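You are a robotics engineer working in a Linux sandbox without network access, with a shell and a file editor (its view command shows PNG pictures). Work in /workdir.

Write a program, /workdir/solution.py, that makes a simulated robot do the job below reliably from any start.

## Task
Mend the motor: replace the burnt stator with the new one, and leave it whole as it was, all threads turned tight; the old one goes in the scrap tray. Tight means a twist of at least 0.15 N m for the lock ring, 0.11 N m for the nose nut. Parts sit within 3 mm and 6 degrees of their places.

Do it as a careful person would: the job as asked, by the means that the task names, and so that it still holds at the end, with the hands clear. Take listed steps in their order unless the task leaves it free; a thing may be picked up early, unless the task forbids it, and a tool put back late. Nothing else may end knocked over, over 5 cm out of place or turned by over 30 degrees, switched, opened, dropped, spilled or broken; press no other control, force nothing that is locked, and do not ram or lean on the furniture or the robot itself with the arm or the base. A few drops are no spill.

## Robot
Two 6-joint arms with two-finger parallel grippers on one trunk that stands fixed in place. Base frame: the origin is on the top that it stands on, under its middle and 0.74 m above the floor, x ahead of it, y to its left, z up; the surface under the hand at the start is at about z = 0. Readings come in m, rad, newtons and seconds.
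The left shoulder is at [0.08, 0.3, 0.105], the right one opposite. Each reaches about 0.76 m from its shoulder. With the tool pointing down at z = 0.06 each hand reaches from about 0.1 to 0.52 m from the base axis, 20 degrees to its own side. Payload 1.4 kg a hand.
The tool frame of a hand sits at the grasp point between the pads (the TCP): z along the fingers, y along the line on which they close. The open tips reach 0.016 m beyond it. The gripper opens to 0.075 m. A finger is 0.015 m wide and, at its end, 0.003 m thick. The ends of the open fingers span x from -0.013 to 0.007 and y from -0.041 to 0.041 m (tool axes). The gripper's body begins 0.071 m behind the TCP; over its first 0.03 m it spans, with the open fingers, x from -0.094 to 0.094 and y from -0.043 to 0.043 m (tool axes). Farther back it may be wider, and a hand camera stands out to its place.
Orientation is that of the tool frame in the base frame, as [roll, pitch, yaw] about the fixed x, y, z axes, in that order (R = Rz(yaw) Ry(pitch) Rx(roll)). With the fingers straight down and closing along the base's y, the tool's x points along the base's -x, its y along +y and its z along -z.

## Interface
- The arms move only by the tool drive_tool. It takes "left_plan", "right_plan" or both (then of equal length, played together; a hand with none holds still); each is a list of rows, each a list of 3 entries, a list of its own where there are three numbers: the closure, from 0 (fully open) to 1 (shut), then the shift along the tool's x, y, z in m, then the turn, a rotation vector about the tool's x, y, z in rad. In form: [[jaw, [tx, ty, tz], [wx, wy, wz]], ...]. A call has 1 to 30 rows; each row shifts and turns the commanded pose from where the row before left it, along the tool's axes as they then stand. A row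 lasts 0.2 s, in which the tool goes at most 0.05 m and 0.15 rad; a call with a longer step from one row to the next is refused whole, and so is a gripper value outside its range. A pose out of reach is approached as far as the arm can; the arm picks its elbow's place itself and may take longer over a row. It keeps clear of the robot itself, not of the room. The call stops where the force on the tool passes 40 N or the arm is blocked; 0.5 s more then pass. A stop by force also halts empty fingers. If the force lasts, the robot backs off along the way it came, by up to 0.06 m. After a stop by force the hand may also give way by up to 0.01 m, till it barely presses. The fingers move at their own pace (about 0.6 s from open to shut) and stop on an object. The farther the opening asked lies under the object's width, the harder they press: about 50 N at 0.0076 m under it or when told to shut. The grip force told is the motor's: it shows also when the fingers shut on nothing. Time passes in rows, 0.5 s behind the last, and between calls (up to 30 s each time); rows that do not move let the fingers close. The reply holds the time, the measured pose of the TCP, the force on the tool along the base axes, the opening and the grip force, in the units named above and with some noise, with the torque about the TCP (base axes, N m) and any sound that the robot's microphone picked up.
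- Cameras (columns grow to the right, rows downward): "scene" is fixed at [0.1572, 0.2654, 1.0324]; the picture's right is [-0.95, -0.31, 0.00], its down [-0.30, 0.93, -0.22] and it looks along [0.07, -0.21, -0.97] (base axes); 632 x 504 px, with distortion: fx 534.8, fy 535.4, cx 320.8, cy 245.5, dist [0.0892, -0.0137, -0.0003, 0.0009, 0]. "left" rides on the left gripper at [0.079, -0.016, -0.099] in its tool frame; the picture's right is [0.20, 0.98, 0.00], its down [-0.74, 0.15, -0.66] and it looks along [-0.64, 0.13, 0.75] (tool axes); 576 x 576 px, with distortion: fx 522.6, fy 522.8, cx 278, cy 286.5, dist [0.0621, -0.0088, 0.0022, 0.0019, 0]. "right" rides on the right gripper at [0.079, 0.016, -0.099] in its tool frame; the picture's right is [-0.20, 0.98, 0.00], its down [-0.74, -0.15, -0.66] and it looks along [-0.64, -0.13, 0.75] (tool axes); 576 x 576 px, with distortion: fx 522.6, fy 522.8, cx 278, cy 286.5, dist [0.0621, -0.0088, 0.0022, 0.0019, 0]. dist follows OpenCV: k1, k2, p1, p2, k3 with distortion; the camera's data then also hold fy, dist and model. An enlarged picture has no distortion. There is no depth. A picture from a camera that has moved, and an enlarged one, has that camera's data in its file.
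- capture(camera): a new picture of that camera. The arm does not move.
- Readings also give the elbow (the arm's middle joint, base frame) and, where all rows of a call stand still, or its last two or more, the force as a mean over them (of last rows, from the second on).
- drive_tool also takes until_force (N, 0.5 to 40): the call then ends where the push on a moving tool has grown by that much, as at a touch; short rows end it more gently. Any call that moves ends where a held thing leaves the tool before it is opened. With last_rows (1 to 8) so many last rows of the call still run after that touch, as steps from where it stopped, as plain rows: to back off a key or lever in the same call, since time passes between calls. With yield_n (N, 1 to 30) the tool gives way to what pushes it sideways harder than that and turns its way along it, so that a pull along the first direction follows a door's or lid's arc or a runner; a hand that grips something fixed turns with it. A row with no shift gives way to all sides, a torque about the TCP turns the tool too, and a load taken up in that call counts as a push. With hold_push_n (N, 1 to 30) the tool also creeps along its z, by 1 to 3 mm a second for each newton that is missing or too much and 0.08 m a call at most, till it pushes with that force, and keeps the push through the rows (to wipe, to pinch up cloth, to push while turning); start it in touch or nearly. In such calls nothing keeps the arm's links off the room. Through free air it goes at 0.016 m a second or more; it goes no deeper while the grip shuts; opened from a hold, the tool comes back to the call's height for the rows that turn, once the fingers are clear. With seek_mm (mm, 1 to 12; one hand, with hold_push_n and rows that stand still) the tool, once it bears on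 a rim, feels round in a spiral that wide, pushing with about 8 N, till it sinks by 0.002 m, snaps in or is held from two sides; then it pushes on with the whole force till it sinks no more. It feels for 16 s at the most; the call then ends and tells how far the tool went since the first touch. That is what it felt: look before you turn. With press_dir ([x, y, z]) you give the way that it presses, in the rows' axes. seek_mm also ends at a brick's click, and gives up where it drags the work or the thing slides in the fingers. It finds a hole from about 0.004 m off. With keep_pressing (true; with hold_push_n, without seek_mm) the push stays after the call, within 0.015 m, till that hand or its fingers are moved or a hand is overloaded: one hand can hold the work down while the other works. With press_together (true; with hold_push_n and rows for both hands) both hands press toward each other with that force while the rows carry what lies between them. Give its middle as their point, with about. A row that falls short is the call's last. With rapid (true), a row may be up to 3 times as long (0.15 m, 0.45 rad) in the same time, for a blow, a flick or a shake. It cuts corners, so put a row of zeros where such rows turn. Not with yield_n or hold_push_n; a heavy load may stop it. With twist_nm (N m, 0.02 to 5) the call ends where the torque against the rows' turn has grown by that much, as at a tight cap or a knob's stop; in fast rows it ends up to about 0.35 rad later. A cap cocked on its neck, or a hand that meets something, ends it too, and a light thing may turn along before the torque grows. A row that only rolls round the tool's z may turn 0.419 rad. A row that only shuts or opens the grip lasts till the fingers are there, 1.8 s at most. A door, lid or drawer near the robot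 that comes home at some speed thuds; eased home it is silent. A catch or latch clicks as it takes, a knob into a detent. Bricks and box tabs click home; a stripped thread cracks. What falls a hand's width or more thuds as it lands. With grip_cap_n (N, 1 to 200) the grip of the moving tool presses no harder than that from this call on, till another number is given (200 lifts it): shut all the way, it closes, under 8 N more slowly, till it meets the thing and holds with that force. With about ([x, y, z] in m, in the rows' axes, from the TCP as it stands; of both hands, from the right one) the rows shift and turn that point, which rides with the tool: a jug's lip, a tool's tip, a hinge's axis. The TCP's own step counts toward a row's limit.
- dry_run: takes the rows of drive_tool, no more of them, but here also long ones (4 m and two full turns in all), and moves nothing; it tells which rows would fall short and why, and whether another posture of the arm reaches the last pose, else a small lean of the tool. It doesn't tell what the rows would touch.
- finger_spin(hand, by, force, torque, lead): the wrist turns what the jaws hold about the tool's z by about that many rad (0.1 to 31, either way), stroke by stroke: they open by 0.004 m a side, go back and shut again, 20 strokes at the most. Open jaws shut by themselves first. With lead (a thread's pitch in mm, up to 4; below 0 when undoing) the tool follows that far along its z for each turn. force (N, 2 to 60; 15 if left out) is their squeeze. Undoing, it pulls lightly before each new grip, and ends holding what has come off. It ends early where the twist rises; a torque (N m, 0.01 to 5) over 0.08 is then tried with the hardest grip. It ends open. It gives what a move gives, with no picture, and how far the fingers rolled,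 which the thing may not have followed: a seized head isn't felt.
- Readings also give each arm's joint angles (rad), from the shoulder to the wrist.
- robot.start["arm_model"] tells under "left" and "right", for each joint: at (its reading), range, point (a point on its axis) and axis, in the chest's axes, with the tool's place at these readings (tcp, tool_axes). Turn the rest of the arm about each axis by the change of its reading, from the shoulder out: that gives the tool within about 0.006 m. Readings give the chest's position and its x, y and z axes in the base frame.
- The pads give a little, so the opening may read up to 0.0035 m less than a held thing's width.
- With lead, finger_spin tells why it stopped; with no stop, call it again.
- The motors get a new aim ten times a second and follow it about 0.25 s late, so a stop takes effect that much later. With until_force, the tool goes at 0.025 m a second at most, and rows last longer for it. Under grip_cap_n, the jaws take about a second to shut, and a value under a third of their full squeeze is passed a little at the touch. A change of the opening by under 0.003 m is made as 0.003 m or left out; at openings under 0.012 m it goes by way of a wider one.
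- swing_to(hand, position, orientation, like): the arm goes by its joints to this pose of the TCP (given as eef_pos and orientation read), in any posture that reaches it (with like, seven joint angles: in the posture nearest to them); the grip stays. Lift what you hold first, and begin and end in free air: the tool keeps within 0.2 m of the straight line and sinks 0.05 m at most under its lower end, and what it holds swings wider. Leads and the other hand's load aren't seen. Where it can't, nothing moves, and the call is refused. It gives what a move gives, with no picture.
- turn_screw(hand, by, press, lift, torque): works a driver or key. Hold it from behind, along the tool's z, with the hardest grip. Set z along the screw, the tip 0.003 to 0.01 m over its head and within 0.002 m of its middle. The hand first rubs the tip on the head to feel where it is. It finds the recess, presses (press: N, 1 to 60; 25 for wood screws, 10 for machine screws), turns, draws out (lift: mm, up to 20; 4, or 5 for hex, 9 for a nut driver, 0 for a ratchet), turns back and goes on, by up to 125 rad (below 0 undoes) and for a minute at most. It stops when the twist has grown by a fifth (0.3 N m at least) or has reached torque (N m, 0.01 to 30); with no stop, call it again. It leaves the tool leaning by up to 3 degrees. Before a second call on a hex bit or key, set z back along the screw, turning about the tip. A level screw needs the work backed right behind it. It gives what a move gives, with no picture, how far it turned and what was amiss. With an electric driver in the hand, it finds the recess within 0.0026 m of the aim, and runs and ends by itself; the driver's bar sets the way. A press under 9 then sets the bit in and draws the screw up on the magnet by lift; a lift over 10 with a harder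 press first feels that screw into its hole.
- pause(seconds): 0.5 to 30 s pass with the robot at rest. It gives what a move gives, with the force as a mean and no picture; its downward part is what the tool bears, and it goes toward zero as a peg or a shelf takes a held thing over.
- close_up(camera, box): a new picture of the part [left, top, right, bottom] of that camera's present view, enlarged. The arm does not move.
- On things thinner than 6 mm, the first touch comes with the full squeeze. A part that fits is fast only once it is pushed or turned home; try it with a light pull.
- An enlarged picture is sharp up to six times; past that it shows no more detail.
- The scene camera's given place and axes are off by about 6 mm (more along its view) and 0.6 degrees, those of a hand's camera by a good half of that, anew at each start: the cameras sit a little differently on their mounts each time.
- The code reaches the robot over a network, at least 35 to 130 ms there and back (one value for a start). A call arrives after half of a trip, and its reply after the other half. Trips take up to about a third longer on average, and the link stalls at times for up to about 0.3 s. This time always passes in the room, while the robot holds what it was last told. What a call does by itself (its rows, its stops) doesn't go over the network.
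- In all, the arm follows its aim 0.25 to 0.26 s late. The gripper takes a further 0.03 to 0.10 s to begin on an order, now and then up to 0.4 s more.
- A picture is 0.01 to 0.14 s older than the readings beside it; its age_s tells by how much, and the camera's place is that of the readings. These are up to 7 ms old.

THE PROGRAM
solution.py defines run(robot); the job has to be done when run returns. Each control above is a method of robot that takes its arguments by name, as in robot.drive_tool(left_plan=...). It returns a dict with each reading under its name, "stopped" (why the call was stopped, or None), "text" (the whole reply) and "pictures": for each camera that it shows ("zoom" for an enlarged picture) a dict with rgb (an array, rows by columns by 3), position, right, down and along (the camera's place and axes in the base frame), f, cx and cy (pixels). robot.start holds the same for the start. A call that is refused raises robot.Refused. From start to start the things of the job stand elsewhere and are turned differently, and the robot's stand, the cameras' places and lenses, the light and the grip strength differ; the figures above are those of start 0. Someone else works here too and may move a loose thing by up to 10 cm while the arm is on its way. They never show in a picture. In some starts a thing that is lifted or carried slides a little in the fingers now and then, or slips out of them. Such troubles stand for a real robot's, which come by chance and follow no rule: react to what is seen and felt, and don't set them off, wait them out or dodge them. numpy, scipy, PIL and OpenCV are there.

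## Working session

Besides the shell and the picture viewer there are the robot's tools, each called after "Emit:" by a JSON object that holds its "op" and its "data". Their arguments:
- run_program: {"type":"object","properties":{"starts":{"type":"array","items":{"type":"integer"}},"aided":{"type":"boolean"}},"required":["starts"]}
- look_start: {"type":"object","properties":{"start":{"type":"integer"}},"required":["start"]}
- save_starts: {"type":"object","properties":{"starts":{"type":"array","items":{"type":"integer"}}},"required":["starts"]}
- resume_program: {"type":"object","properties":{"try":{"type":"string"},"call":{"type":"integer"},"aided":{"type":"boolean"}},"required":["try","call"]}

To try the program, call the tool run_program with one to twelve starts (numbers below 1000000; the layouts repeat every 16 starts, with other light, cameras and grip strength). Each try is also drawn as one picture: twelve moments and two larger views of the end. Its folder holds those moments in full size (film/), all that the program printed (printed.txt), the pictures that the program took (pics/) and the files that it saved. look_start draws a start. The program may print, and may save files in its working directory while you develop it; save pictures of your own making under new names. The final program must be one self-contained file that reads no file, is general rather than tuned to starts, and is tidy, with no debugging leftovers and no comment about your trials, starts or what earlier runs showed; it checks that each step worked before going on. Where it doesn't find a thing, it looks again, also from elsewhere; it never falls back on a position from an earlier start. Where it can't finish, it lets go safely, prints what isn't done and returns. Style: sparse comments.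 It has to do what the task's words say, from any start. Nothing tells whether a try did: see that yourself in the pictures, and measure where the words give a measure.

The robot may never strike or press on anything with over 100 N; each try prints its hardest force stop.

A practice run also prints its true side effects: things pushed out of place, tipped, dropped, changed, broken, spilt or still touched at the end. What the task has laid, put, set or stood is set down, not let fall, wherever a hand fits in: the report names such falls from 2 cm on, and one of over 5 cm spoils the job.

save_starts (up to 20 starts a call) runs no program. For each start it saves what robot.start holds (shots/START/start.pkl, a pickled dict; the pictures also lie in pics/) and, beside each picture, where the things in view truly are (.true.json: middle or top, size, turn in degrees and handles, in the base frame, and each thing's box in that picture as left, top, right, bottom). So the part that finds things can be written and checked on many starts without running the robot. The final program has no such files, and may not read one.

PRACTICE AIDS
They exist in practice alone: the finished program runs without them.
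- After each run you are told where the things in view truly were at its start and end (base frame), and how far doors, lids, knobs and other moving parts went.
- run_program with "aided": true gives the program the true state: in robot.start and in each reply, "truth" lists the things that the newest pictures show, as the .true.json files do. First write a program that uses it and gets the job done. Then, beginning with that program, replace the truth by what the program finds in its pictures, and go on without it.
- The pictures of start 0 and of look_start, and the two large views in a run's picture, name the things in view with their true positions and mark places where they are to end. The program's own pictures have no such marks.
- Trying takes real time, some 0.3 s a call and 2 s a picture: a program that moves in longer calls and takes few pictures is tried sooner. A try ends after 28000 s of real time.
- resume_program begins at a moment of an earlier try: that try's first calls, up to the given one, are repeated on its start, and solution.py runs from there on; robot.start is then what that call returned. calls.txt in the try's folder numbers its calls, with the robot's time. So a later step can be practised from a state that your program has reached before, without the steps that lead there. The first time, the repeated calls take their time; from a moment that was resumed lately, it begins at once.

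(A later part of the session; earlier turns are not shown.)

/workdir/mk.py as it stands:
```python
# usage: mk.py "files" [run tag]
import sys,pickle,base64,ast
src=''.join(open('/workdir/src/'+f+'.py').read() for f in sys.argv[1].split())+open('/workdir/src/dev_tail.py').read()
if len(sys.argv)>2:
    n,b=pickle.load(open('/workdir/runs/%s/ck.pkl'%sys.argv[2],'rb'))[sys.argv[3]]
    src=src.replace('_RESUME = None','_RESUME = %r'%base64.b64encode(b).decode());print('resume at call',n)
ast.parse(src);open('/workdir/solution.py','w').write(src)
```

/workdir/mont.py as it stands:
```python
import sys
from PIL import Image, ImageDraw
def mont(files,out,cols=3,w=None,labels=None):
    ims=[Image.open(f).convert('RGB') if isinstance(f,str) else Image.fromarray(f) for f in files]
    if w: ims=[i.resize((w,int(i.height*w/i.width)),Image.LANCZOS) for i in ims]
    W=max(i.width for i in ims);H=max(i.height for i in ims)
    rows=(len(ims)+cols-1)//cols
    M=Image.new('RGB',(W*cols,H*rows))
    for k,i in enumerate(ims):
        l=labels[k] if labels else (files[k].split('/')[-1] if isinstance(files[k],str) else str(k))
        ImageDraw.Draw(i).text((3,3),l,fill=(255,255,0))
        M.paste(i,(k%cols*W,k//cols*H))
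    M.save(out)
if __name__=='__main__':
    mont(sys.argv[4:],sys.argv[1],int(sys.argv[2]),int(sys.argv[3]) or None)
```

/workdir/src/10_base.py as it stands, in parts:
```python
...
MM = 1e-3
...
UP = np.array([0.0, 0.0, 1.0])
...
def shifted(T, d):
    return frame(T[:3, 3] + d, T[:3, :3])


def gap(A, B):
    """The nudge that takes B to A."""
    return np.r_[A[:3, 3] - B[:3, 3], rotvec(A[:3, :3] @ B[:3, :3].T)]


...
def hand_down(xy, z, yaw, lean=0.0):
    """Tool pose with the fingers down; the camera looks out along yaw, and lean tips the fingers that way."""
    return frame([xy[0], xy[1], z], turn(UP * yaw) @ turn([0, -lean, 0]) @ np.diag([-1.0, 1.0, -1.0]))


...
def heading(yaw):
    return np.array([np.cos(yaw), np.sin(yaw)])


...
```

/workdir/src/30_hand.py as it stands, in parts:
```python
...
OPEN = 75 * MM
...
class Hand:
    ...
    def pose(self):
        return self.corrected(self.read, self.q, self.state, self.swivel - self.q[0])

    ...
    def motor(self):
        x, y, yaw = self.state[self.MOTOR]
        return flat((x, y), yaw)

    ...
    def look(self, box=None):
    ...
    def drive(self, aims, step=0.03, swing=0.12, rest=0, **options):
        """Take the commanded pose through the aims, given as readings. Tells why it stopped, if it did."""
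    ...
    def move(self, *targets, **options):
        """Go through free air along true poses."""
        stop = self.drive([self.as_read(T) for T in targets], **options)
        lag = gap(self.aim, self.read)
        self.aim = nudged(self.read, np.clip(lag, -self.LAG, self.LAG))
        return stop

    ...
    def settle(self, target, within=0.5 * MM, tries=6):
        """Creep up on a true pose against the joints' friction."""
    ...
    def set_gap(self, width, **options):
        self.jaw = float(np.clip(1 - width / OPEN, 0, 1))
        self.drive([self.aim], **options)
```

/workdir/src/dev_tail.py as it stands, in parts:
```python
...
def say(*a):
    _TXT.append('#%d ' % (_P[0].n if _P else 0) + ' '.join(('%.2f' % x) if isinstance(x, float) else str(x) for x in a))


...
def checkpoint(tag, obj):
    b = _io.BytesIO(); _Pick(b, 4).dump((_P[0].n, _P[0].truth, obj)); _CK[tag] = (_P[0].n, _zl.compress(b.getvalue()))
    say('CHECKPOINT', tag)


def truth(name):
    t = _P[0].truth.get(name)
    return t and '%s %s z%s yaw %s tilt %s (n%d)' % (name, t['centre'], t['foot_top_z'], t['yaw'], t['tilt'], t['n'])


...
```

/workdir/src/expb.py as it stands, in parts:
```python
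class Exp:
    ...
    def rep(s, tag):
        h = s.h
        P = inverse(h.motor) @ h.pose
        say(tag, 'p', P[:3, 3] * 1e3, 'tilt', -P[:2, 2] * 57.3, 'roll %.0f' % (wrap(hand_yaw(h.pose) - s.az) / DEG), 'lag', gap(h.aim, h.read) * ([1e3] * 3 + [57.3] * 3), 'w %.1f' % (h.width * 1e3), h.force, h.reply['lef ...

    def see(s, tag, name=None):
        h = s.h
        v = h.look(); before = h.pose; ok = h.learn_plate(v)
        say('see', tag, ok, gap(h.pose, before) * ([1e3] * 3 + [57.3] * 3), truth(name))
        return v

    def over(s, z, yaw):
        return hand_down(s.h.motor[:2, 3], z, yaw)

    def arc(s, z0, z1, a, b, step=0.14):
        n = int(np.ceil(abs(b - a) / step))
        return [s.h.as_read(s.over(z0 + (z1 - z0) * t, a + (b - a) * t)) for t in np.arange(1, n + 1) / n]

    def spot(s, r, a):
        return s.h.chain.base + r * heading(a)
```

Emit:
{"op": "run_program", "data": {"starts": [0], "aided": true}}

```text
start 0: the program ran to its end; ended at 147 s after 84 calls; force stops 0; side effects: none; picture: runs/010_start0/film.png
truly, at the start (base frame, m): new stator middle [0.19, 0.178, 0.007], turned 155.0 degrees; rotor bell middle [0.325, 0.099, 0.041], turned -135.0 degrees; long propeller middle [0.325, 0.099, 0.065], turned -135.0 degrees; propeller washer middle [0.325, 0.099, 0.074], turned -135.0 degrees; nose nut middle [0.325, 0.099, 0.091], turned -135.0 degrees; burnt stator middle [0.325, 0.099, 0.029], turned -135.0 degrees; scrap tray top [0.168, -0.098, 0.004], turned -47.0 degrees; scrap tray middle [0.168, -0.098, 0.013], turned -47.0 degrees; leaflet middle [0.558, -0.138, 0.133], turned -121.0 degrees
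truly, at the end (base frame, m): rotor bell middle [0.325, 0.099, 0.041], turned -135.0 degrees; long propeller middle [0.325, 0.099, 0.065], turned -135.0 degrees; propeller washer middle [0.325, 0.099, 0.074], turned -135.0 degrees; lock ring middle [0.325, 0.099, 0.04], turned -135.0 degrees; nose nut middle [0.325, 0.099, 0.096], turned -115.0 degrees; burnt stator middle [0.325, 0.099, 0.029], turned -135.0 degrees; scrap tray top [0.168, -0.098, 0.004], turned -47.0 degrees; scrap tray middle [0.168, -0.098, 0.013], turned -47.0 degrees; leaflet middle [0.558, -0.138, 0.133], turned -121.0 degrees
```

```bash
cd /workdir && cut -c1-200 runs/010_start0/say.txt
```

```text
#0 seat True [-5.08  1.53  3.64 -2.87 -1.26  4.35]
#3 plate True [ 2.18  1.13  0.91  2.78  1.41 -0.64] [ 326.68   96.95 -134.88]
#5 plate True [-0.39  1.51 -1.29 -0.13  0.02  0.12] [ 326.4    97.16 -134.59]
#7 plate True [-0.02  1.93  0.23 -0.39  0.26 -0.63] [ 325.84   96.83 -134.99]
#9 plate True [ 0.12  0.05  0.32 -0.06 -0.03  0.26] [ 325.75   97.14 -134.74]
#9 [ 0.94 -1.    1.67  1.88  0.89  0.18  0.09  0.06 -0.01]
#12 see standoff True [-0.91 -0.93 -0.59 -0.03  0.08  0.16] None
#14 see around True [ 0.99  1.12 -0.49 -0.02 -0.06 -0.03] nose nut [0.325, 0.099, 0.091] z[0.078, 0.103] yaw -135.0 tilt 0 (n14)
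#14 CHECKPOINT nut
#15 settled p [-0.63 -0.4  96.44] tilt [-0.04 -0.2 ] roll -92 lag [-1.29 -0.26 -1.07  0.45  0.35 -0.02] w 42.9 [-1.3  1.2  0.2] [-0.05, 0.01, 0.0] 0.00
#16 shut p [-0.72 -1.02 95.45] tilt [-0.06  0.03] roll -92 lag [-0.89 -0.76  0.03  0.3   0.17 -0.02] w 21.8 [-1.2  0.9 -0.5] [-0.08, -0.05, -0.04] 50.40
#17 bit p [-0.67 -1.08 95.5 ] tilt [-0.02  0.17] roll -87 lag [ 0.73 -0.64  1.49 -0.13 -0.08  1.62] w 21.8 [-2.8  5.4 -1.3] [-0.32, -0.12, -0.25] 50.30
#18 bit p [-0.58 -1.01 96.05] tilt [0.2  0.14] roll -82 lag [-0.05 -1.58  0.98 -0.27  0.09  1.28] w 21.8 [ 3.  -1.1  0.2] [-0.16, -0.01, -0.26] 50.30
#19 bit p [-0.26 -1.14 95.91] tilt [ 0.17 -0.01] roll -76 lag [ 0.28 -1.42  1.07 -0.14  0.17  1.27] w 21.8 [-1.6  1.7 -1.5] [-0.02, 0.21, -0.13] 50.20
#20 turned p [ 3.26  0.81 95.9 ] tilt [-0.46  0.35] roll 90 lag [ 1.53  2.63  2.74  0.07 -0.53  1.28] w 21.5 [-0.2  0.  -2.8] [-0.25, -0.41, -0.05] 50.00
#21 see turned True [ 0.28  0.66  0.5  -0.05 -0.03 -0.29] nose nut [0.325, 0.099, 0.091] z[0.079, 0.104] yaw 45.0 tilt 0 (n21)
#22 pull p [ 2.07 -0.25 96.53] tilt [-0.55  0.45] roll 90 lag [ 2.23  2.23  7.64  0.02 -0.71  1.17] w 21.5 [-2.2  0.  -3.9] [-0.24, -0.26, -0.01] 50.70
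#23 unpull p [ 1.21  0.32 96.1 ] tilt [-0.54  0.39] roll 90 lag [ 1.63  2.53  3.04  0.05 -0.66  1.17] w 21.5 [ 1.4 -1.3  0. ] [-0.09, -0.19, -0.03] 50.40
#25 back p [-0.47  0.09 95.59] tilt [-0.1   0.43] roll -91 lag [-0.44 -0.31  2.02 -0.22 -0.38 -0.61] w 39.6 [-2.   3.  -0.5] [-0.03, -0.04, 0.04] 0.00
#26 settled p [ 0.2   0.34 96.93] tilt [-0.08  0.1 ] roll -92 lag [-0.5   0.15  2.42 -0.18 -0.37 -0.53] w 39.6 [ 1.6 -0.5 -0.3] [0.01, 0.03, -0.01] 0.10
#27 shut p [-0.17 -0.57 96.98] tilt [-0.1   0.27] roll -92 lag [-0.1  -0.75  2.42 -0.28 -0.5  -0.36] w 21.8 [ 0.7 -0.2 -0.3] [-0.11, -0.08, 0.01] 50.50
#28 turned p [ 1.93  0.34 96.48] tilt [-0.25  0.04] roll 91 lag [ 0.65  1.1   2.25  0.13 -0.17  0.82] w 21.8 [ 3.7 -3.2  1.6] [0.03, 0.12, -0.07] 49.80
#29 see turned True [ 0.35  0.75  0.08 -0.03 -0.04 -0.16] nose nut [0.325, 0.099, 0.092] z[0.079, 0.105] yaw -133.0 tilt 0 (n29)
#30 pull p [ 0.67 -0.67 96.5 ] tilt [-0.26  0.16] roll 91 lag [ 1.05  0.6   7.35  0.03 -0.31  0.83] w 21.8 [-2.9  0.1 -4.6] [-0.02, 0.01, -0.04] 49.60
#31 unpull p [ 0.68 -0.11 96.36] tilt [-0.23 -0.01] roll 91 lag [ 0.65  1.    2.45  0.13 -0.17  0.59] w 21.8 [-2.4  0.4  0.3] [0.05, 0.05, -0.08] 49.90
#33 back p [-1.65 -0.13 97.19] tilt [-0.12  0.35] roll -91 lag [-1.12 -1.42  1.25 -0.16 -0.32 -0.28] w 39.6 [ 2.6 -2.6  0.8] [0.0, -0.02, 0.04] 0.10
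#34 settled p [-0.38 -0.35 97.63] tilt [-0.09  0.12] roll -91 lag [-0.98 -1.75  1.84 -0.13 -0.37 -0.42] w 39.6 [-0.4  1.7 -0.8] [0.02, -0.01, 0.01] 0.10
#35 shut p [ 0.44 -0.64 98.07] tilt [-0.08 -0.05] roll -92 lag [-0.18 -1.35  1.34 -0.03 -0.23 -0.2 ] w 21.8 [ 1.4 -0.9  0.5] [-0.04, 0.03, -0.02] 49.60
#36 turned p [ 2.14  0.35 96.91] tilt [-0.2   0.42] roll 90 lag [ 0.82  1.27  2.65 -0.17 -0.41  1.11] w 21.8 [ 0.1  0.2 -0.2] [-0.32, -0.32, -0.05] 50.00
#37 see turned True [ 0.37  0.69  0.11 -0.03 -0.03 -0.05] nose nut [0.325, 0.099, 0.093] z[0.08, 0.105] yaw 49.0 tilt 0 (n37)
#38 pull p [ 0.51 -0.8  97.52] tilt [-0.31  0.42] roll 91 lag [ 0.92  0.17  7.15 -0.11 -0.52  0.82] w 21.8 [-1.7  1.8 -4.6] [-0.16, -0.13, -0.02] 50.30
#39 unpull p [ 0.36  0.06 97.31] tilt [-0.3   0.36] roll 91 lag [ 0.62  1.17  2.35 -0.07 -0.48  0.82] w 21.8 [-0.9  0.   0.1] [-0.08, -0.16, -0.06] 50.20
#41 back p [-1.82  0.53 97.83] tilt [-0.21 -0.03] roll -91 lag [-1.66 -1.03  1.21  0.17 -0.11 -0.4 ] w 39.6 [ 3.5 -3.1  1.4] [0.03, 0.01, 0.04] 0.00
#42 settled p [-0.32 -0.07 98.68] tilt [ 0.02 -0.12] roll -92 lag [-1.65 -1.16  1.45  0.18  0.03 -0.32] w 39.6 [ 4.1 -3.4  1.6] [0.02, 0.0, 0.03] 0.10
#43 shut p [-0.03 -0.83 98.64] tilt [-0.    0.11] roll -92 lag [-0.85 -1.46  1.55  0.04 -0.15 -0.2 ] w 21.8 [-0.2  0.4  0. ] [-0.03, -0.01, 0.0] 50.10
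#44 turned p [ 2.32  0.22 98.49] tilt [-0.07  0.29] roll 91 lag [ 1.04  1.31  1.71 -0.17 -0.23  1.02] w 21.8 [ 4.9 -1.1  1.3] [-0.24, -0.16, -0.08] 49.90
#45 see turned True [ 0.57  0.72  0.16  0.01 -0.04  0.03] nose nut [0.325, 0.099, 0.093] z[0.081, 0.106] yaw -129.0 tilt 0 (n45)
#46 pull p [ 0.12 -0.65 98.58] tilt [-0.06  0.43] roll 91 lag [ 0.74  0.01  6.81 -0.27 -0.37  0.85] w 21.8 [-0.3  0.2 -3.7] [-0.22, -0.19, -0.03] 50.00
#47 unpull p [ 0.37 -0.1  98.65] tilt [-0.09  0.31] roll 91 lag [ 0.74  0.81  1.71 -0.16 -0.31  0.74] w 21.8 [1.2 0.1 0. ] [-0.13, -0.18, -0.03] 50.10
#49 back p [-0.59  0.29 98.37] tilt [-0.09  0.02] roll -91 lag [-0.73 -0.33  1.34  0.05 -0.07 -0.56] w 39.9 [ 2.8 -2.2  1.1] [0.06, 0.01, 0.06] 0.10
#51 settled p [ 0.63 -0.4  99.86] tilt [-0.01  0.1 ] roll -92 lag [-0.01 -0.68  2.74 -0.1  -0.29 -0.24] w 39.9 [ 0.  -0.7 -1.3] [-0.04, -0.02, 0.02] 0.10
#52 shut p [  0.41  -0.89 100.63] tilt [-0.01  0.04] roll -92 lag [ 0.19 -1.18  1.94 -0.06 -0.25 -0.18] w 21.8 [ 1.8 -0.9 -0.1] [-0.05, 0.05, 0.01] 50.20
#53 turned p [  0.32  -0.06 100.08] tilt [-0.04  0.11] roll 91 lag [-0.19 -0.38  0.77 -0.06 -0.08  0.72] w 21.8 [ 3.1 -1.5  1.6] [-0.06, 0.08, -0.09] 50.00
#54 see turned True [ 0.18  0.54  0.3  -0.01 -0.01 -0.03] nose nut [0.325, 0.099, 0.094] z[0.081, 0.107] yaw 54.0 tilt 0 (n54)
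#55 pull p [  0.46  -1.05 100.7 ] tilt [-0.06  0.26] roll 91 lag [ 1.21  0.22  5.47 -0.16 -0.22  0.6 ] w 21.8 [ 3.4 -1.6 -2.2] [-0.12, -0.04, -0.06] 49.70
#56 unpull p [  0.23  -0.18 100.26] tilt [-0.1   0.14] roll 91 lag [ 0.01  0.12  0.87 -0.05 -0.16  0.49] w 21.8 [ 3.1 -2.1  2.1] [0.03, 0.02, -0.04] 49.70
#58 back p [-1.04  0.49 98.38] tilt [-0.03  0.31] roll -91 lag [-0.87 -0.38  2.   -0.19 -0.25 -0.34] w 39.9 [ 3.4 -3.5  0.6] [0.02, 0.05, 0.04] 0.10
#59 settled p [-0.17  0.27 99.5 ] tilt [-0.12  0.07] roll -91 lag [-1.05 -0.23  2.7  -0.1  -0.31 -0.45] w 39.9 [ 0.9 -1.4  0.3] [0.0, 0.02, 0.02] 0.00
#60 shut p [ 0.02 -1.1  99.56] tilt [-0.23 -0.05] roll -92 lag [ 0.05 -1.03  2.6   0.06 -0.29 -0.28] w 21.8 [-0.4  2.2  0.4] [0.01, -0.07, 0.03] 49.80
#61 turned p [ 1.6  -0.16 99.23] tilt [-0.22  0.36] roll 90 lag [ 0.83  0.5   2.41 -0.12 -0.38  1.24] w 21.8 [-4.4  2.5 -3.9] [-0.44, -0.42, -0.05] 49.90
#62 see turned True [ 0.31  0.37  0.32 -0.01 -0.02 -0.02] nose nut [0.325, 0.099, 0.095] z[0.082, 0.107] yaw -123.0 tilt 0 (n62)
#63 pull p [ 0.6  -0.89 99.88] tilt [-0.21  0.45] roll 91 lag [ 0.93 -0.3   7.01 -0.19 -0.47  0.56] w 21.8 [-0.9  0.5 -5.6] [-0.07, -0.01, -0.06] 50.30
#64 unpull p [ 0.68 -0.25 99.48] tilt [-0.17  0.22] roll 91 lag [ 0.53  0.2   2.41 -0.05 -0.28  0.5 ] w 21.8 [ 1.1 -1.4  0.8] [0.0, 0.03, -0.04] 49.80
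#66 back p [-1.41  1.02 99.71] tilt [-0.03  0.18] roll -91 lag [-1.6  -0.14  1.34 -0.11 -0.14 -0.34] w 39.9 [ 0.8 -1.   2.9] [-0.03, 0.08, 0.04] 0.10
#68 settled p [  0.52  -0.49 101.96] tilt [-0.09 -0.34] roll -92 lag [-1.14  0.75  0.61  0.28  0.03 -0.31] w 39.9 [ 4.7 -3.4  1.6] [-0.04, 0.03, -0.01] 0.10
#69 shut p [  1.04  -1.14 101.28] tilt [-0.13 -0.11] roll -92 lag [-0.74  0.15  1.31  0.14 -0.15 -0.13] w 21.8 [0.4 0.2 0.7] [0.01, 0.01, 0.03] 49.90
#70 turned p [  0.59  -0.17 101.14] tilt [-0.11  0.36] roll 91 lag [ 0.08 -0.25  1.16 -0.2  -0.3   1.  ] w 21.8 [ 0.3 -1.2 -1. ] [-0.34, -0.46, -0.06] 50.30
#71 see turned True [ 0.17  0.53  0.32  0.01 -0.02 -0.03] nose nut [0.325, 0.099, 0.095] z[0.082, 0.108] yaw 60.0 tilt 0 (n71)
#72 pull p [ -0.34  -1.13 101.68] tilt [-0.11  0.53] roll 91 lag [ 0.68 -0.45  5.96 -0.3  -0.44  0.89] w 21.8 [ 0.3 -0.7 -5.4] [-0.35, -0.34, -0.05] 50.50
#73 unpull p [ -0.74  -0.25 101.17] tilt [-0.16  0.46] roll 91 lag [-0.22 -0.15  1.46 -0.22 -0.43  0.89] w 21.8 [ 0.6  0.  -0.5] [-0.16, -0.24, -0.08] 50.40
#75 back p [ -1.3    0.7  101.22] tilt [-0.15  0.16] roll -91 lag [-1.18 -0.4   0.5  -0.02 -0.21 -0.29] w 39.6 [ 2.9 -3.   1.5] [0.03, 0.02, 0.02] 0.00
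#76 settled p [  0.26   0.47 101.94] tilt [-0.11 -0.18] roll -92 lag [-1.15  0.21  0.31  0.18 -0.09 -0.32] w 39.6 [ 1.7 -2.4  1.3] [0.0, 0.05, -0.03] 0.00
#77 shut p [  0.38  -0.66 101.99] tilt [-0.05  0.29] roll -92 lag [-0.25 -0.49  0.31 -0.19 -0.38 -0.19] w 21.5 [ 0.7 -0.8  1.2] [-0.04, 0.02, -0.01] 50.20
#78 turned p [  0.71  -0.02 101.54] tilt [-0.09  0.19] roll 90 lag [ 0.09 -0.06  1.42 -0.1  -0.16  1.11] w 21.5 [ 2.2 -1.2  1.9] [-0.22, 0.0, -0.08] 50.40
#79 see turned True [ 0.05  0.63  0.01  0.01 -0.01  0.  ] nose nut [0.325, 0.099, 0.096] z[0.083, 0.109] yaw -116.0 tilt 0 (n79)
#80 pull p [  0.25  -1.14 101.78] tilt [-0.21  0.34] roll 91 lag [ 0.59 -0.46  6.22 -0.11 -0.36  0.94] w 21.5 [-0.7  0.4 -4.7] [-0.11, -0.06, 0.0] 50.10
#81 unpull p [  0.26  -0.57 101.55] tilt [-0.19  0.23] roll 91 lag [ 0.19 -0.06  1.42 -0.04 -0.27  0.88] w 21.5 [ 1.7 -0.5  0.4] [-0.04, -0.01, -0.04] 50.10
#83 back p [ -1.39   1.14 101.44] tilt [-0.11 -0.07] roll -91 lag [-1.46 -0.21  1.17  0.13 -0.04 -0.56] w 40.3 [-0.7  1.9 -0.2] [0.03, 0.06, 0.06] 0.10
#84 see end True [-0.35 -0.15 -1.11  0.01  0.04  0.15] nose nut [0.325, 0.099, 0.096] z[0.083, 0.109] yaw -115.0 tilt 0 (n84)
#84 CHECKPOINT free
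#84 real 167 calls 84
```

```bash
cd /workdir && cat >> src/expb.py <<'EOF'

    def unscrew(s, name, z, dia, pitch, n=20, half=1.85):
        h = s.h; a, b = s.az - half, s.az + half
        for i in range(n):
            h.settle(s.over(z, a), 1.0 * MM, 2)
            h.set_gap(0); s.rep('shut')
            dz = pitch * half / np.pi
            h.drive(s.arc(z + 2 * MM, z + dz + 5 * MM, a, b), swing=0.15)
            s.rep('turned'); s.see('turned', name)
            if h.pose[2, 3] - z - dz > 2.0 * MM:
                h.drive([shifted(h.aim, UP * 6 * MM)]); s.rep('pull')
                if h.pose[2, 3] - z - dz > 7 * MM:
                    say('FREE'); return True
            h.drive([shifted(h.read, UP * MM)])
            h.set_gap(dia + 0.018)
            z += dz
            h.drive(s.arc(z, z, b, a), swing=0.15)

    def lift(s, z):
        h = s.h
        h.drive([shifted(h.aim, UP * (z - h.pose[2, 3]))], step=0.01); s.rep('lifted')

    def park(s, name, spot, drop, yaw, high=0.135):
        h = s.h
        h.move(shifted(h.pose, UP * (high - h.pose[2, 3])), hand_down(spot, high, yaw), hand_down(spot, drop + 0.012, yaw))
        h.look(); say('held', truth(name), h.pose[:3, 3] * 1e3)
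        stop = h.drive([shifted(h.aim, UP * -0.017)], step=0.005)
        say('down', stop, h.pose[:3, 3] * 1e3, 'lag', gap(h.aim, h.read) * 1e3, h.force, 'expected', drop * 1e3)
        h.drive([shifted(h.read, UP * 0)])
        h.set_gap(min(OPEN, h.width + 0.02))
        h.move(hand_down(spot, 0.06, yaw), hand_down(spot - 0.02 * heading(yaw), 0.08, yaw))
        h.look(); say('parked', spot, truth(name), s.robot.truth[name]['size'])
        h.move(hand_down(spot, high, yaw))

    def grab(s, name, z, dia, yaw, **kw):
        h = s.h
        h.set_gap(min(OPEN, dia + 0.02))
        h.move(hand_down(h.motor[:2, 3] - heading(yaw) * 0.04, 0.135, yaw)); s.see('standoff', name)
        h.move(s.over(0.13, yaw), s.over(z + 0.008, yaw)); s.see('around', name)
        h.move(s.over(z, yaw))
        h.settle(s.over(z, yaw), 0.7 * MM, 3); s.rep('settled')
        h.set_gap(0, **kw); s.rep('shut'); s.see('shut', name)
EOF
cat > src/exp3.py <<'EOF'


def run(robot): pass


def resume(robot, e):
    h = e.h; az = e.az
    h.drive(e.arc(0.102, 0.102, az - 1.6, az - 1.85), swing=0.15)
    if not e.unscrew('nose nut', 0.1025, 0.022, 1.3 * MM, 8): return
    checkpoint('nutfree', e)
    e.lift(0.135); e.see('lifted', 'nose nut')
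    e.park('nose nut', e.spot(0.25, -0.1), 0.018, -0.1)
    checkpoint('washer', e)
    e.grab('propeller washer', 0.0875, 0.025, e.yaw0)
    e.lift(0.125); e.see('lifted', 'propeller washer')
    e.park('propeller washer', e.spot(0.25, 0.15), 0.0175, 0.15)
    checkpoint('prop', e)
    e.grab('long propeller', 0.0775, 0.025, e.yaw0)
    e.lift(0.125); e.see('lifted', 'long propeller')
    e.park('long propeller', e.spot(0.35, 0.2), 0.0175, 0.2 + np.pi / 2)
    checkpoint('bell', e)
    e.grab('rotor bell', 0.056, 0.054, az)
    e.lift(0.14); e.see('lifted', 'rotor bell')
    e.park('rotor bell', e.spot(0.25, 0.5), 0.033, 0.5, 0.14)
    h.move(hand_down(h.motor[:2, 3] - heading(az) * 0.04, 0.135, az)); e.see('standoff', 'brass spacer')
    h.look([150, 50, 400, 300])
    say(robot.truth['brass spacer'], robot.truth['lock ring'])
    checkpoint('spacer', e)
EOF
python3 mk.py "10_base 20_plate 30_hand expb exp3" 010_start0 free
```

```text
resume at call 84
```

Emit:
{"op": "resume_program", "data": {"try": "010_start0", "call": 84, "aided": true}}

```text
start 0: the program ran to its end; ended at 285 s after 101 calls; force stops 1, the hardest at 47 N; side effects: none; picture: runs/011_start0/film.png
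truly, at the start (base frame, m): new stator middle [0.19, 0.178, 0.007], turned 155.0 degrees; rotor bell middle [0.325, 0.099, 0.041], turned -135.0 degrees; long propeller middle [0.325, 0.099, 0.065], turned -135.0 degrees; propeller washer middle [0.325, 0.099, 0.074], turned -135.0 degrees; nose nut middle [0.325, 0.099, 0.091], turned -135.0 degrees; burnt stator middle [0.325, 0.099, 0.029], turned -135.0 degrees; scrap tray top [0.168, -0.098, 0.004], turned -47.0 degrees; scrap tray middle [0.168, -0.098, 0.013], turned -47.0 degrees; leaflet middle [0.558, -0.138, 0.133], turned -121.0 degrees
truly, at the end (base frame, m): brass spacer middle [0.325, 0.099, 0.05], turned -135.0 degrees; rotor bell middle [0.283, 0.423, 0.018], turned -69.0 degrees; long propeller middle [0.307, 0.342, 0.005], turned -172.0 degrees; propeller washer middle [0.307, 0.342, 0.014], turned -172.0 degrees; lock ring middle [0.325, 0.099, 0.04], turned -135.0 degrees; nose nut middle [0.311, 0.278, 0.013], turned -70.0 degrees; burnt stator middle [0.325, 0.099, 0.029], turned -135.0 degrees; scrap tray top [0.168, -0.098, 0.004], turned -47.0 degrees; scrap tray middle [0.168, -0.098, 0.013], turned -47.0 degrees; leaflet middle [0.558, -0.138, 0.133], turned -121.0 degrees
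```

```bash
cd /workdir && cut -c1-330 runs/011_start0/say.txt; ls runs/011_start0/pics | grep png | tr '\n' ' '
```

```text
#87 shut p [ -0.84  -0.96 101.83] tilt [-0.08  0.02] roll -106 lag [-0.94 -0.41  1.16 -0.03 -0.18 -0.06] w 21.5 [ 0.8  0.8 -0.6] [-0.01, 0.02, 0.0] 49.80
#88 turned p [  2.02   0.02 102.22] tilt [-0.41  1.02] roll 105 lag [ 1.07  1.03  6.96 -0.44 -1.    1.03] w 21.1 [-2.7  1.  -0.2] [-0.24, -0.41, -0.08] 49.60
#89 see turned True [ 0.19 -0.27  0.16 -0.02 -0.01 -0.02] nose nut [0.325, 0.099, 0.097] z[0.084, 0.109] yaw 94.0 tilt 0 (n89)
#94 shut p [ -0.31  -0.6  102.31] tilt [-0.1  -0.23] roll -106 lag [-0.68 -0.41  1.37  0.08 -0.12 -0.17] w 21.5 [ 1.5 -0.1 -0.1] [0.03, 0.06, 0.02] 50.20
#95 turned p [  0.72  -0.25 102.41] tilt [-0.27  0.69] roll 105 lag [ 0.18 -0.11  6.81 -0.3  -0.66  0.55] w 21.5 [ 2.9 -2.7  0.8] [-0.15, -0.34, -0.02] 49.70
#96 see turned True [ 0.23 -0.08  0.    0.03 -0.01  0.01] nose nut [0.325, 0.099, 0.097] z[0.085, 0.11] yaw -54.0 tilt 0 (n96)
#101 shut p [  0.32  -0.71 103.08] tilt [-0.04  0.01] roll -106 lag [ 0.37 -0.73  1.48 -0.1  -0.21 -0.41] w 21.8 [ 1.  -0.4  0.1] [-0.06, 0.05, -0.02] 50.80
#102 turned p [  0.85  -0.2  102.96] tilt [-0.48  0.88] roll 104 lag [ 0.24 -0.01  7.09 -0.3  -0.92  1.4 ] w 21.8 [-0.2  0.4  0.3] [-0.37, -0.59, -0.05] 49.70
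#103 see turned True [ 0.42  0.4  -0.12  0.   -0.05  0.08] nose nut [0.325, 0.099, 0.098] z[0.085, 0.111] yaw 156.0 tilt 0 (n103)
#108 shut p [ -0.21  -0.86 104.02] tilt [-0.05  0.4 ] roll -106 lag [-0.28 -1.    1.8  -0.2  -0.34 -0.33] w 21.5 [ 0.6  1.6 -0.2] [-0.15, -0.07, 0.02] 49.80
#109 turned p [  0.45   0.75 108.81] tilt [-0.25  0.39] roll 105 lag [-0.72  0.27  1.87 -0.11 -0.43  0.42] w 21.5 [ 2.1 -1.9  1.8] [0.02, 0.01, -0.04] 50.40
#110 see turned True [ 0.17  0.38  0.16  0.01 -0.03  0.03] nose nut [0.326, 0.099, 0.104] z[0.091, 0.116] yaw 7.0 tilt 1 (n110)
#111 pull p [  0.17  -1.53 112.59] tilt [-0.3   0.58] roll 106 lag [ 0.88 -1.13  4.27 -0.18 -0.64  0.2 ] w 21.5 [ 3.5 -2.5  0.5] [-0.01, 0.03, -0.03] 50.00
#111 FREE
#111 CHECKPOINT nutfree
#112 lifted p [ -0.15  -0.95 135.5 ] tilt [-0.17  0.26] roll 106 lag [ 0.38 -1.13  3.68 -0.06 -0.32  0.14] w 21.5 [-4.3  1.1 -3.4] [-0.05, -0.04, 0.01] 50.20
#113 see lifted True [-0.24 -0.19  0.12 -0.01  0.   -0.02] nose nut [0.325, 0.099, 0.131] z[0.119, 0.144] yaw 7.0 tilt 1 (n113)
#115 held nose nut [0.311, 0.277, 0.027] z[0.014, 0.039] yaw -70.0 tilt 1 (n115) [309.95 273.3   31.4 ]
#116 down None [309.06 274.28  16.74] lag [-0.44  0.1  -3.88 -0.42  1.47 -2.23] [-1.3 -0.9  3.3] expected 18.00
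#120 parked [0.31 0.27] nose nut [0.311, 0.278, 0.013] z[0.0, 0.025] yaw -70.0 tilt 0 (n120) [0.023, 0.023, 0.025]
#121 CHECKPOINT washer
#124 see standoff True [ 0.47 -0.17 -0.03 -0.01 -0.01  0.06] propeller washer [0.325, 0.099, 0.074] z[0.07, 0.078] yaw -135.0 tilt 0 (n124)
#126 see around True [-0.05  0.27  0.45 -0.    0.02  0.02] propeller washer [0.325, 0.099, 0.074] z[0.07, 0.078] yaw -135.0 tilt 0 (n126)
#130 settled p [-1.27  0.25 86.69] tilt [-0.04  0.13] roll 82 lag [-0.54 -0.02  1.7   0.09 -0.16  0.2 ] w 45.2 [ 1.6 -0.2 -0.1] [0.03, 0.02, -0.01] 0.00
#131 shut p [-1.21 -0.38 86.69] tilt [0.01 0.19] roll 82 lag [-0.04 -0.42  1.7   0.01 -0.16  0.37] w 23.8 [ 1.6 -0.5 -0.5] [0.02, -0.02, 0.01] 50.00
#132 see shut True [ 0.08 -0.19 -0.09 -0.02  0.   -0.03] propeller washer [0.325, 0.099, 0.074] z[0.07, 0.078] yaw -135.0 tilt 0 (n132)
#133 lifted p [ -0.86  -0.91 121.62] tilt [-0.04  0.3 ] roll 82 lag [ 1.16 -0.62  5.   -0.03 -0.28  0.2 ] w 23.8 [-0.3  0.2 -2.3] [-0.04, -0.01, -0.04] 50.40
#134 see lifted True [ 0.15  0.15  0.    0.   -0.01  0.03] propeller washer [0.325, 0.099, 0.109] z[0.105, 0.113] yaw -135.0 tilt 0 (n134)
#136 held propeller washer [0.308, 0.342, 0.019] z[0.014, 0.023] yaw -172.0 tilt 1 (n136) [308.46 337.66  29.66]
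#137 down None [307.91 338.3   24.33] lag [ -0.96  -1.71 -12.02  -0.31   3.87   2.64] [ 2.  -0.2 13.1] expected 17.50
#141 parked [0.31 0.34] propeller washer [0.307, 0.342, 0.014] z[0.01, 0.018] yaw -172.0 tilt 0 (n141) [0.025, 0.025, 0.008]
#142 CHECKPOINT prop
#145 see standoff True [ 0.23 -0.01  0.11 -0.01  0.01  0.04] long propeller [0.307, 0.342, 0.005] z[0.0, 0.01] yaw -172.0 tilt 0 (n145)
#147 see around True [-0.08  0.1   0.08  0.    0.    0.01] long propeller [0.307, 0.342, 0.005] z[0.0, 0.01] yaw -172.0 tilt 0 (n147)
#149 settled p [-0.32  0.45 77.81] tilt [-0.06 -0.26] roll 82 lag [-0.33  0.67 -2.    0.36  0.27  0.56] w 43.9 [ 0.1 -0.6  1. ] [0.04, 0.01, 0.01] 0.10
#150 shut p [-0.52 -0.45 77.75] tilt [ 0.14 -0.09] roll 82 lag [ 0.37  0.17 -1.9   0.12  0.26  0.11] w 7.3 [-0.5 -1.3  1.5] [0.21, 0.03, -0.01] 49.60
#151 see shut True [ 0.2   0.06  0.28 -0.01 -0.01 -0.01] long propeller [0.307, 0.342, 0.005] z[0.0, 0.01] yaw -172.0 tilt 0 (n151)
#152 lifted p [-1.99 -0.99 81.34] tilt [0.04 3.91] roll 82 lag [ 0.67 -0.43 42.58 -2.61 -2.7   0.63] w 8.3 [ -8.4   3.  -26.6] [-0.85, -0.46, 0.01] 50.30
#153 see lifted True [ 0.1  -1.8  -2.32 -0.01 -0.02  0.07] long propeller [0.307, 0.342, 0.005] z[0.0, 0.01] yaw -172.0 tilt 0 (n153)
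#154     drive_tool {} | stopped in row 5 (left hand): the force on the tool passed its limit at 47 N (the readings are from after the stop); the commanded pose is now the measured one | ['stops so far: 1, the hardest at 47 N', 'stopped in row 5 (left hand): the force on the tool passed its limit at 47 N (the readings are from a
#155 held long propeller [0.307, 0.342, 0.005] z[0.0, 0.01] yaw -172.0 tilt 0 (n155) [326.04  97.78  76.64]
#156     drive_tool {} | None | ['stops so far: 1, the hardest at 47 N']
#156 down None [327.33  97.08  75.69] lag [ -0.5    1.8  -16.1    2.91   8.93  13.67] [ 0.  -0.3  5.3] expected 17.50
#157     drive_tool {} | None | ['stops so far: 1, the hardest at 47 N']
#158     drive_tool {} | None | ['stops so far: 1, the hardest at 47 N']
#159     drive_tool {} | None | ['stops so far: 1, the hardest at 47 N']
#160 parked [0.4  0.37] long propeller [0.307, 0.342, 0.005] z[0.0, 0.01] yaw -172.0 tilt 0 (n160) [0.254, 0.029, 0.01]
#161     drive_tool {} | None | ['stops so far: 1, the hardest at 47 N']
#161 CHECKPOINT bell
#162     drive_tool {} | None | ['stops so far: 1, the hardest at 47 N']
#163     drive_tool {} | None | ['stops so far: 1, the hardest at 47 N']
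#164 see standoff True [-0.09 -0.15  0.02 -0.02 -0.01  0.07] rotor bell [0.326, 0.099, 0.041] z[0.023, 0.06] yaw -134.0 tilt 0 (n164)
#165     drive_tool {} | None | ['stops so far: 1, the hardest at 47 N']
#166 see around True [ 0.73 -0.24  0.58  0.06 -0.01 -0.18] rotor bell [0.326, 0.099, 0.041] z[0.023, 0.06] yaw -134.0 tilt 0 (n166)
#167     drive_tool {} | None | ['stops so far: 1, the hardest at 47 N']
#168     drive_tool {} | None | ['stops so far: 1, the hardest at 47 N']
#169     drive_tool {} | None | ['stops so far: 1, the hardest at 47 N']
#170     drive_tool {} | None | ['stops so far: 1, the hardest at 47 N']
#170 settled p [ 0.7   0.28 54.07] tilt [-0.19  0.16] roll -0 lag [-0.83 -0.83  1.76 -0.38  0.43  0.65] w 74.2 [ 0.8 -0.9  0. ] [0.06, -0.02, -0.03] 0.00
#171     drive_tool {} | None | ['stops so far: 1, the hardest at 47 N']
#171 shut p [ 0.91 -0.06 53.99] tilt [-0.26  0.26] roll -0 lag [-0.43 -0.93  1.86 -0.4   0.3   0.65] w 52.8 [-0.9  0.2  0.1] [0.01, -0.07, -0.01] 49.80
#172 see shut True [ 0.82  0.43 -0.01  0.01  0.01 -0.03] rotor bell [0.326, 0.099, 0.041] z[0.023, 0.06] yaw -134.0 tilt 0 (n172)
#173     drive_tool {} | None | ['stops so far: 1, the hardest at 47 N']
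#173 lifted p [  0.41   1.31 137.22] tilt [-0.26  0.21] roll -0 lag [-0.23  0.07  4.47 -0.37  0.35  0.71] w 52.8 [-2.8  2.5 -2.6] [-0.03, -0.03, -0.03] 49.70
#174 see lifted True [ 0.66 -0.03 -0.31 -0.03 -0.04  0.07] rotor bell [0.327, 0.098, 0.124] z[0.106, 0.143] yaw -134.0 tilt 0 (n174)
#175     drive_tool {} | None | ['stops so far: 1, the hardest at 47 N']
#176 held rotor bell [0.283, 0.422, 0.035] z[0.017, 0.054] yaw -69.0 tilt 1 (n176) [282.12 421.22  46.8 ]
#177     drive_tool {} | None | ['stops so far: 1, the hardest at 47 N']
#177 down None [282.61 421.51  30.26] lag [-3.   -1.63 -2.18 -9.12  5.04 12.04] [2.7 0.5 2.2] expected 33.00
#178     drive_tool {} | None | ['stops so far: 1, the hardest at 47 N']
#179     drive_tool {} | None | ['stops so far: 1, the hardest at 47 N']
#180     drive_tool {} | None | ['stops so far: 1, the hardest at 47 N']
#181 parked [0.28 0.42] rotor bell [0.283, 0.423, 0.018] z[0.0, 0.037] yaw -69.0 tilt 0 (n181) [0.054, 0.053, 0.036]
#182     drive_tool {} | None | ['stops so far: 1, the hardest at 47 N']
#183     drive_tool {} | None | ['stops so far: 1, the hardest at 47 N']
#184 see standoff True [ 0.17 -0.43 -0.04 -0.04 -0.03  0.06] brass spacer [0.325, 0.099, 0.05] z[0.046, 0.055] yaw -135.0 tilt 0 (n184)
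#185 {'name': 'brass spacer', 'centre': [0.325, 0.099, 0.05], 'size': [0.016, 0.016, 0.009], 'yaw': -135.0, 'tilt': 0, 'foot_top_z': [0.046, 0.055], 'n': 185} {'name': 'lock ring', 'centre': [0.325, 0.099, 0.04], 'size': [0.028, 0.027, 0.009], 'yaw': -135.0, 'tilt': 0, 'foot_top_z': [0.036, 0.045], 'n': 185}
#185 CHECKPOINT spacer
#185 real 143 calls 185
105_left.png 111_left.png 119_left.png 128_left.png 136_left.png 139_left.png 142_left.png 147_left.png 151_left.png 153_left.png 160_left.png 162_left.png 164_left.png 170_left.png 174_left.png 176_left.png 180_left.png 183_left.png 185_left.png 190_left.png 195_left.png 197_left.png 203_left.png 205_left.png 207_left.png 213_left.png 216_left.png 217_zoom.png 
```

View /workdir/runs/011_start0/film.png

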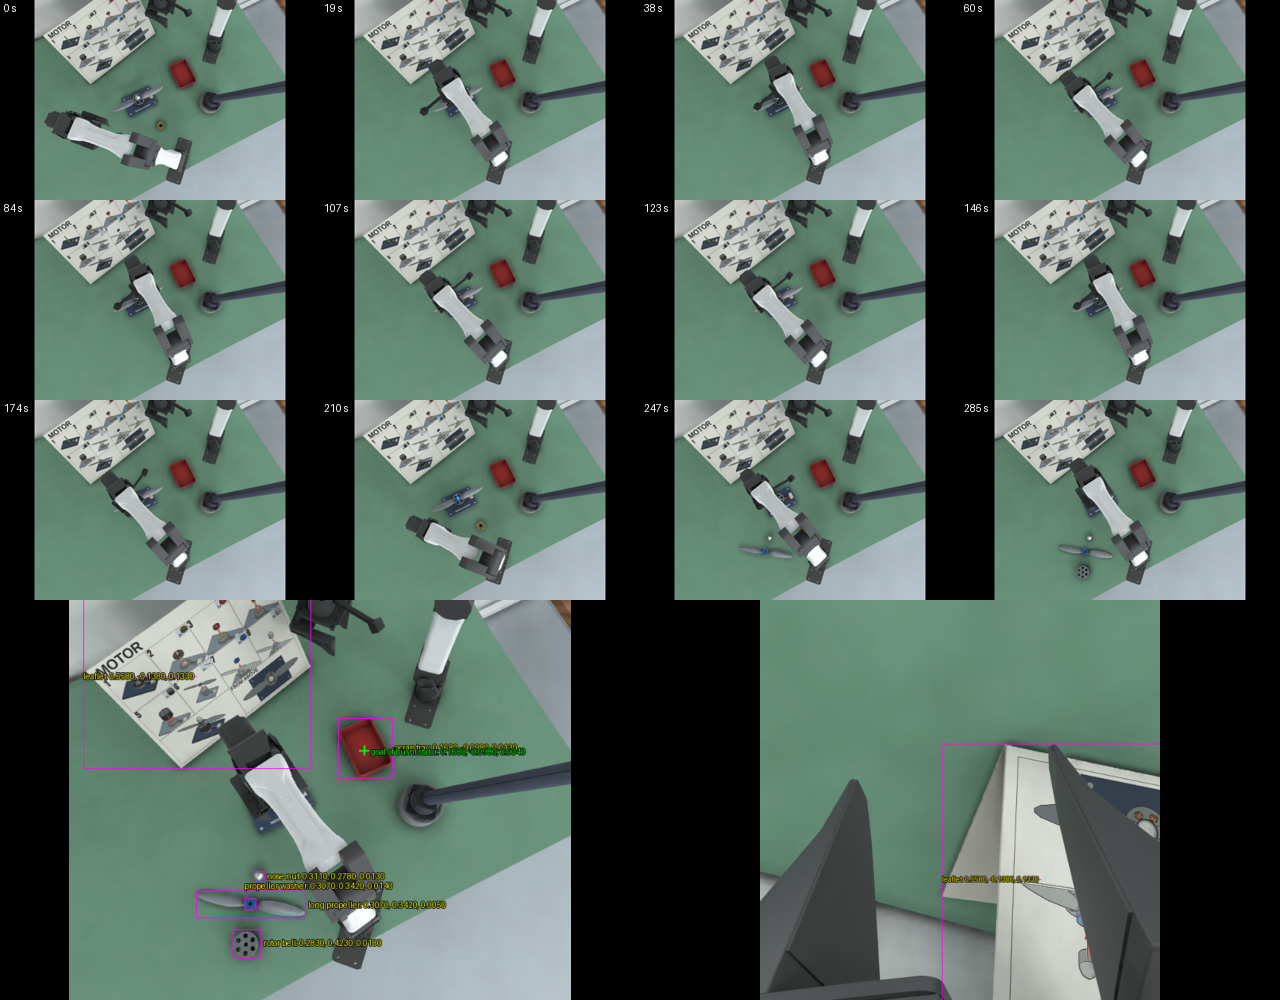

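```bash
cd /workdir/runs/011_start0/pics && python3 ../../../mont.py ../../../tmp/m.png 4 480 142_left.png 147_left.png 160_left.png 162_left.png 164_left.png 170_left.png 174_left.png 207_left.png 205_left.png 213_left.png 216_left.png 217_zoom.png
```

```text
(no output)
```

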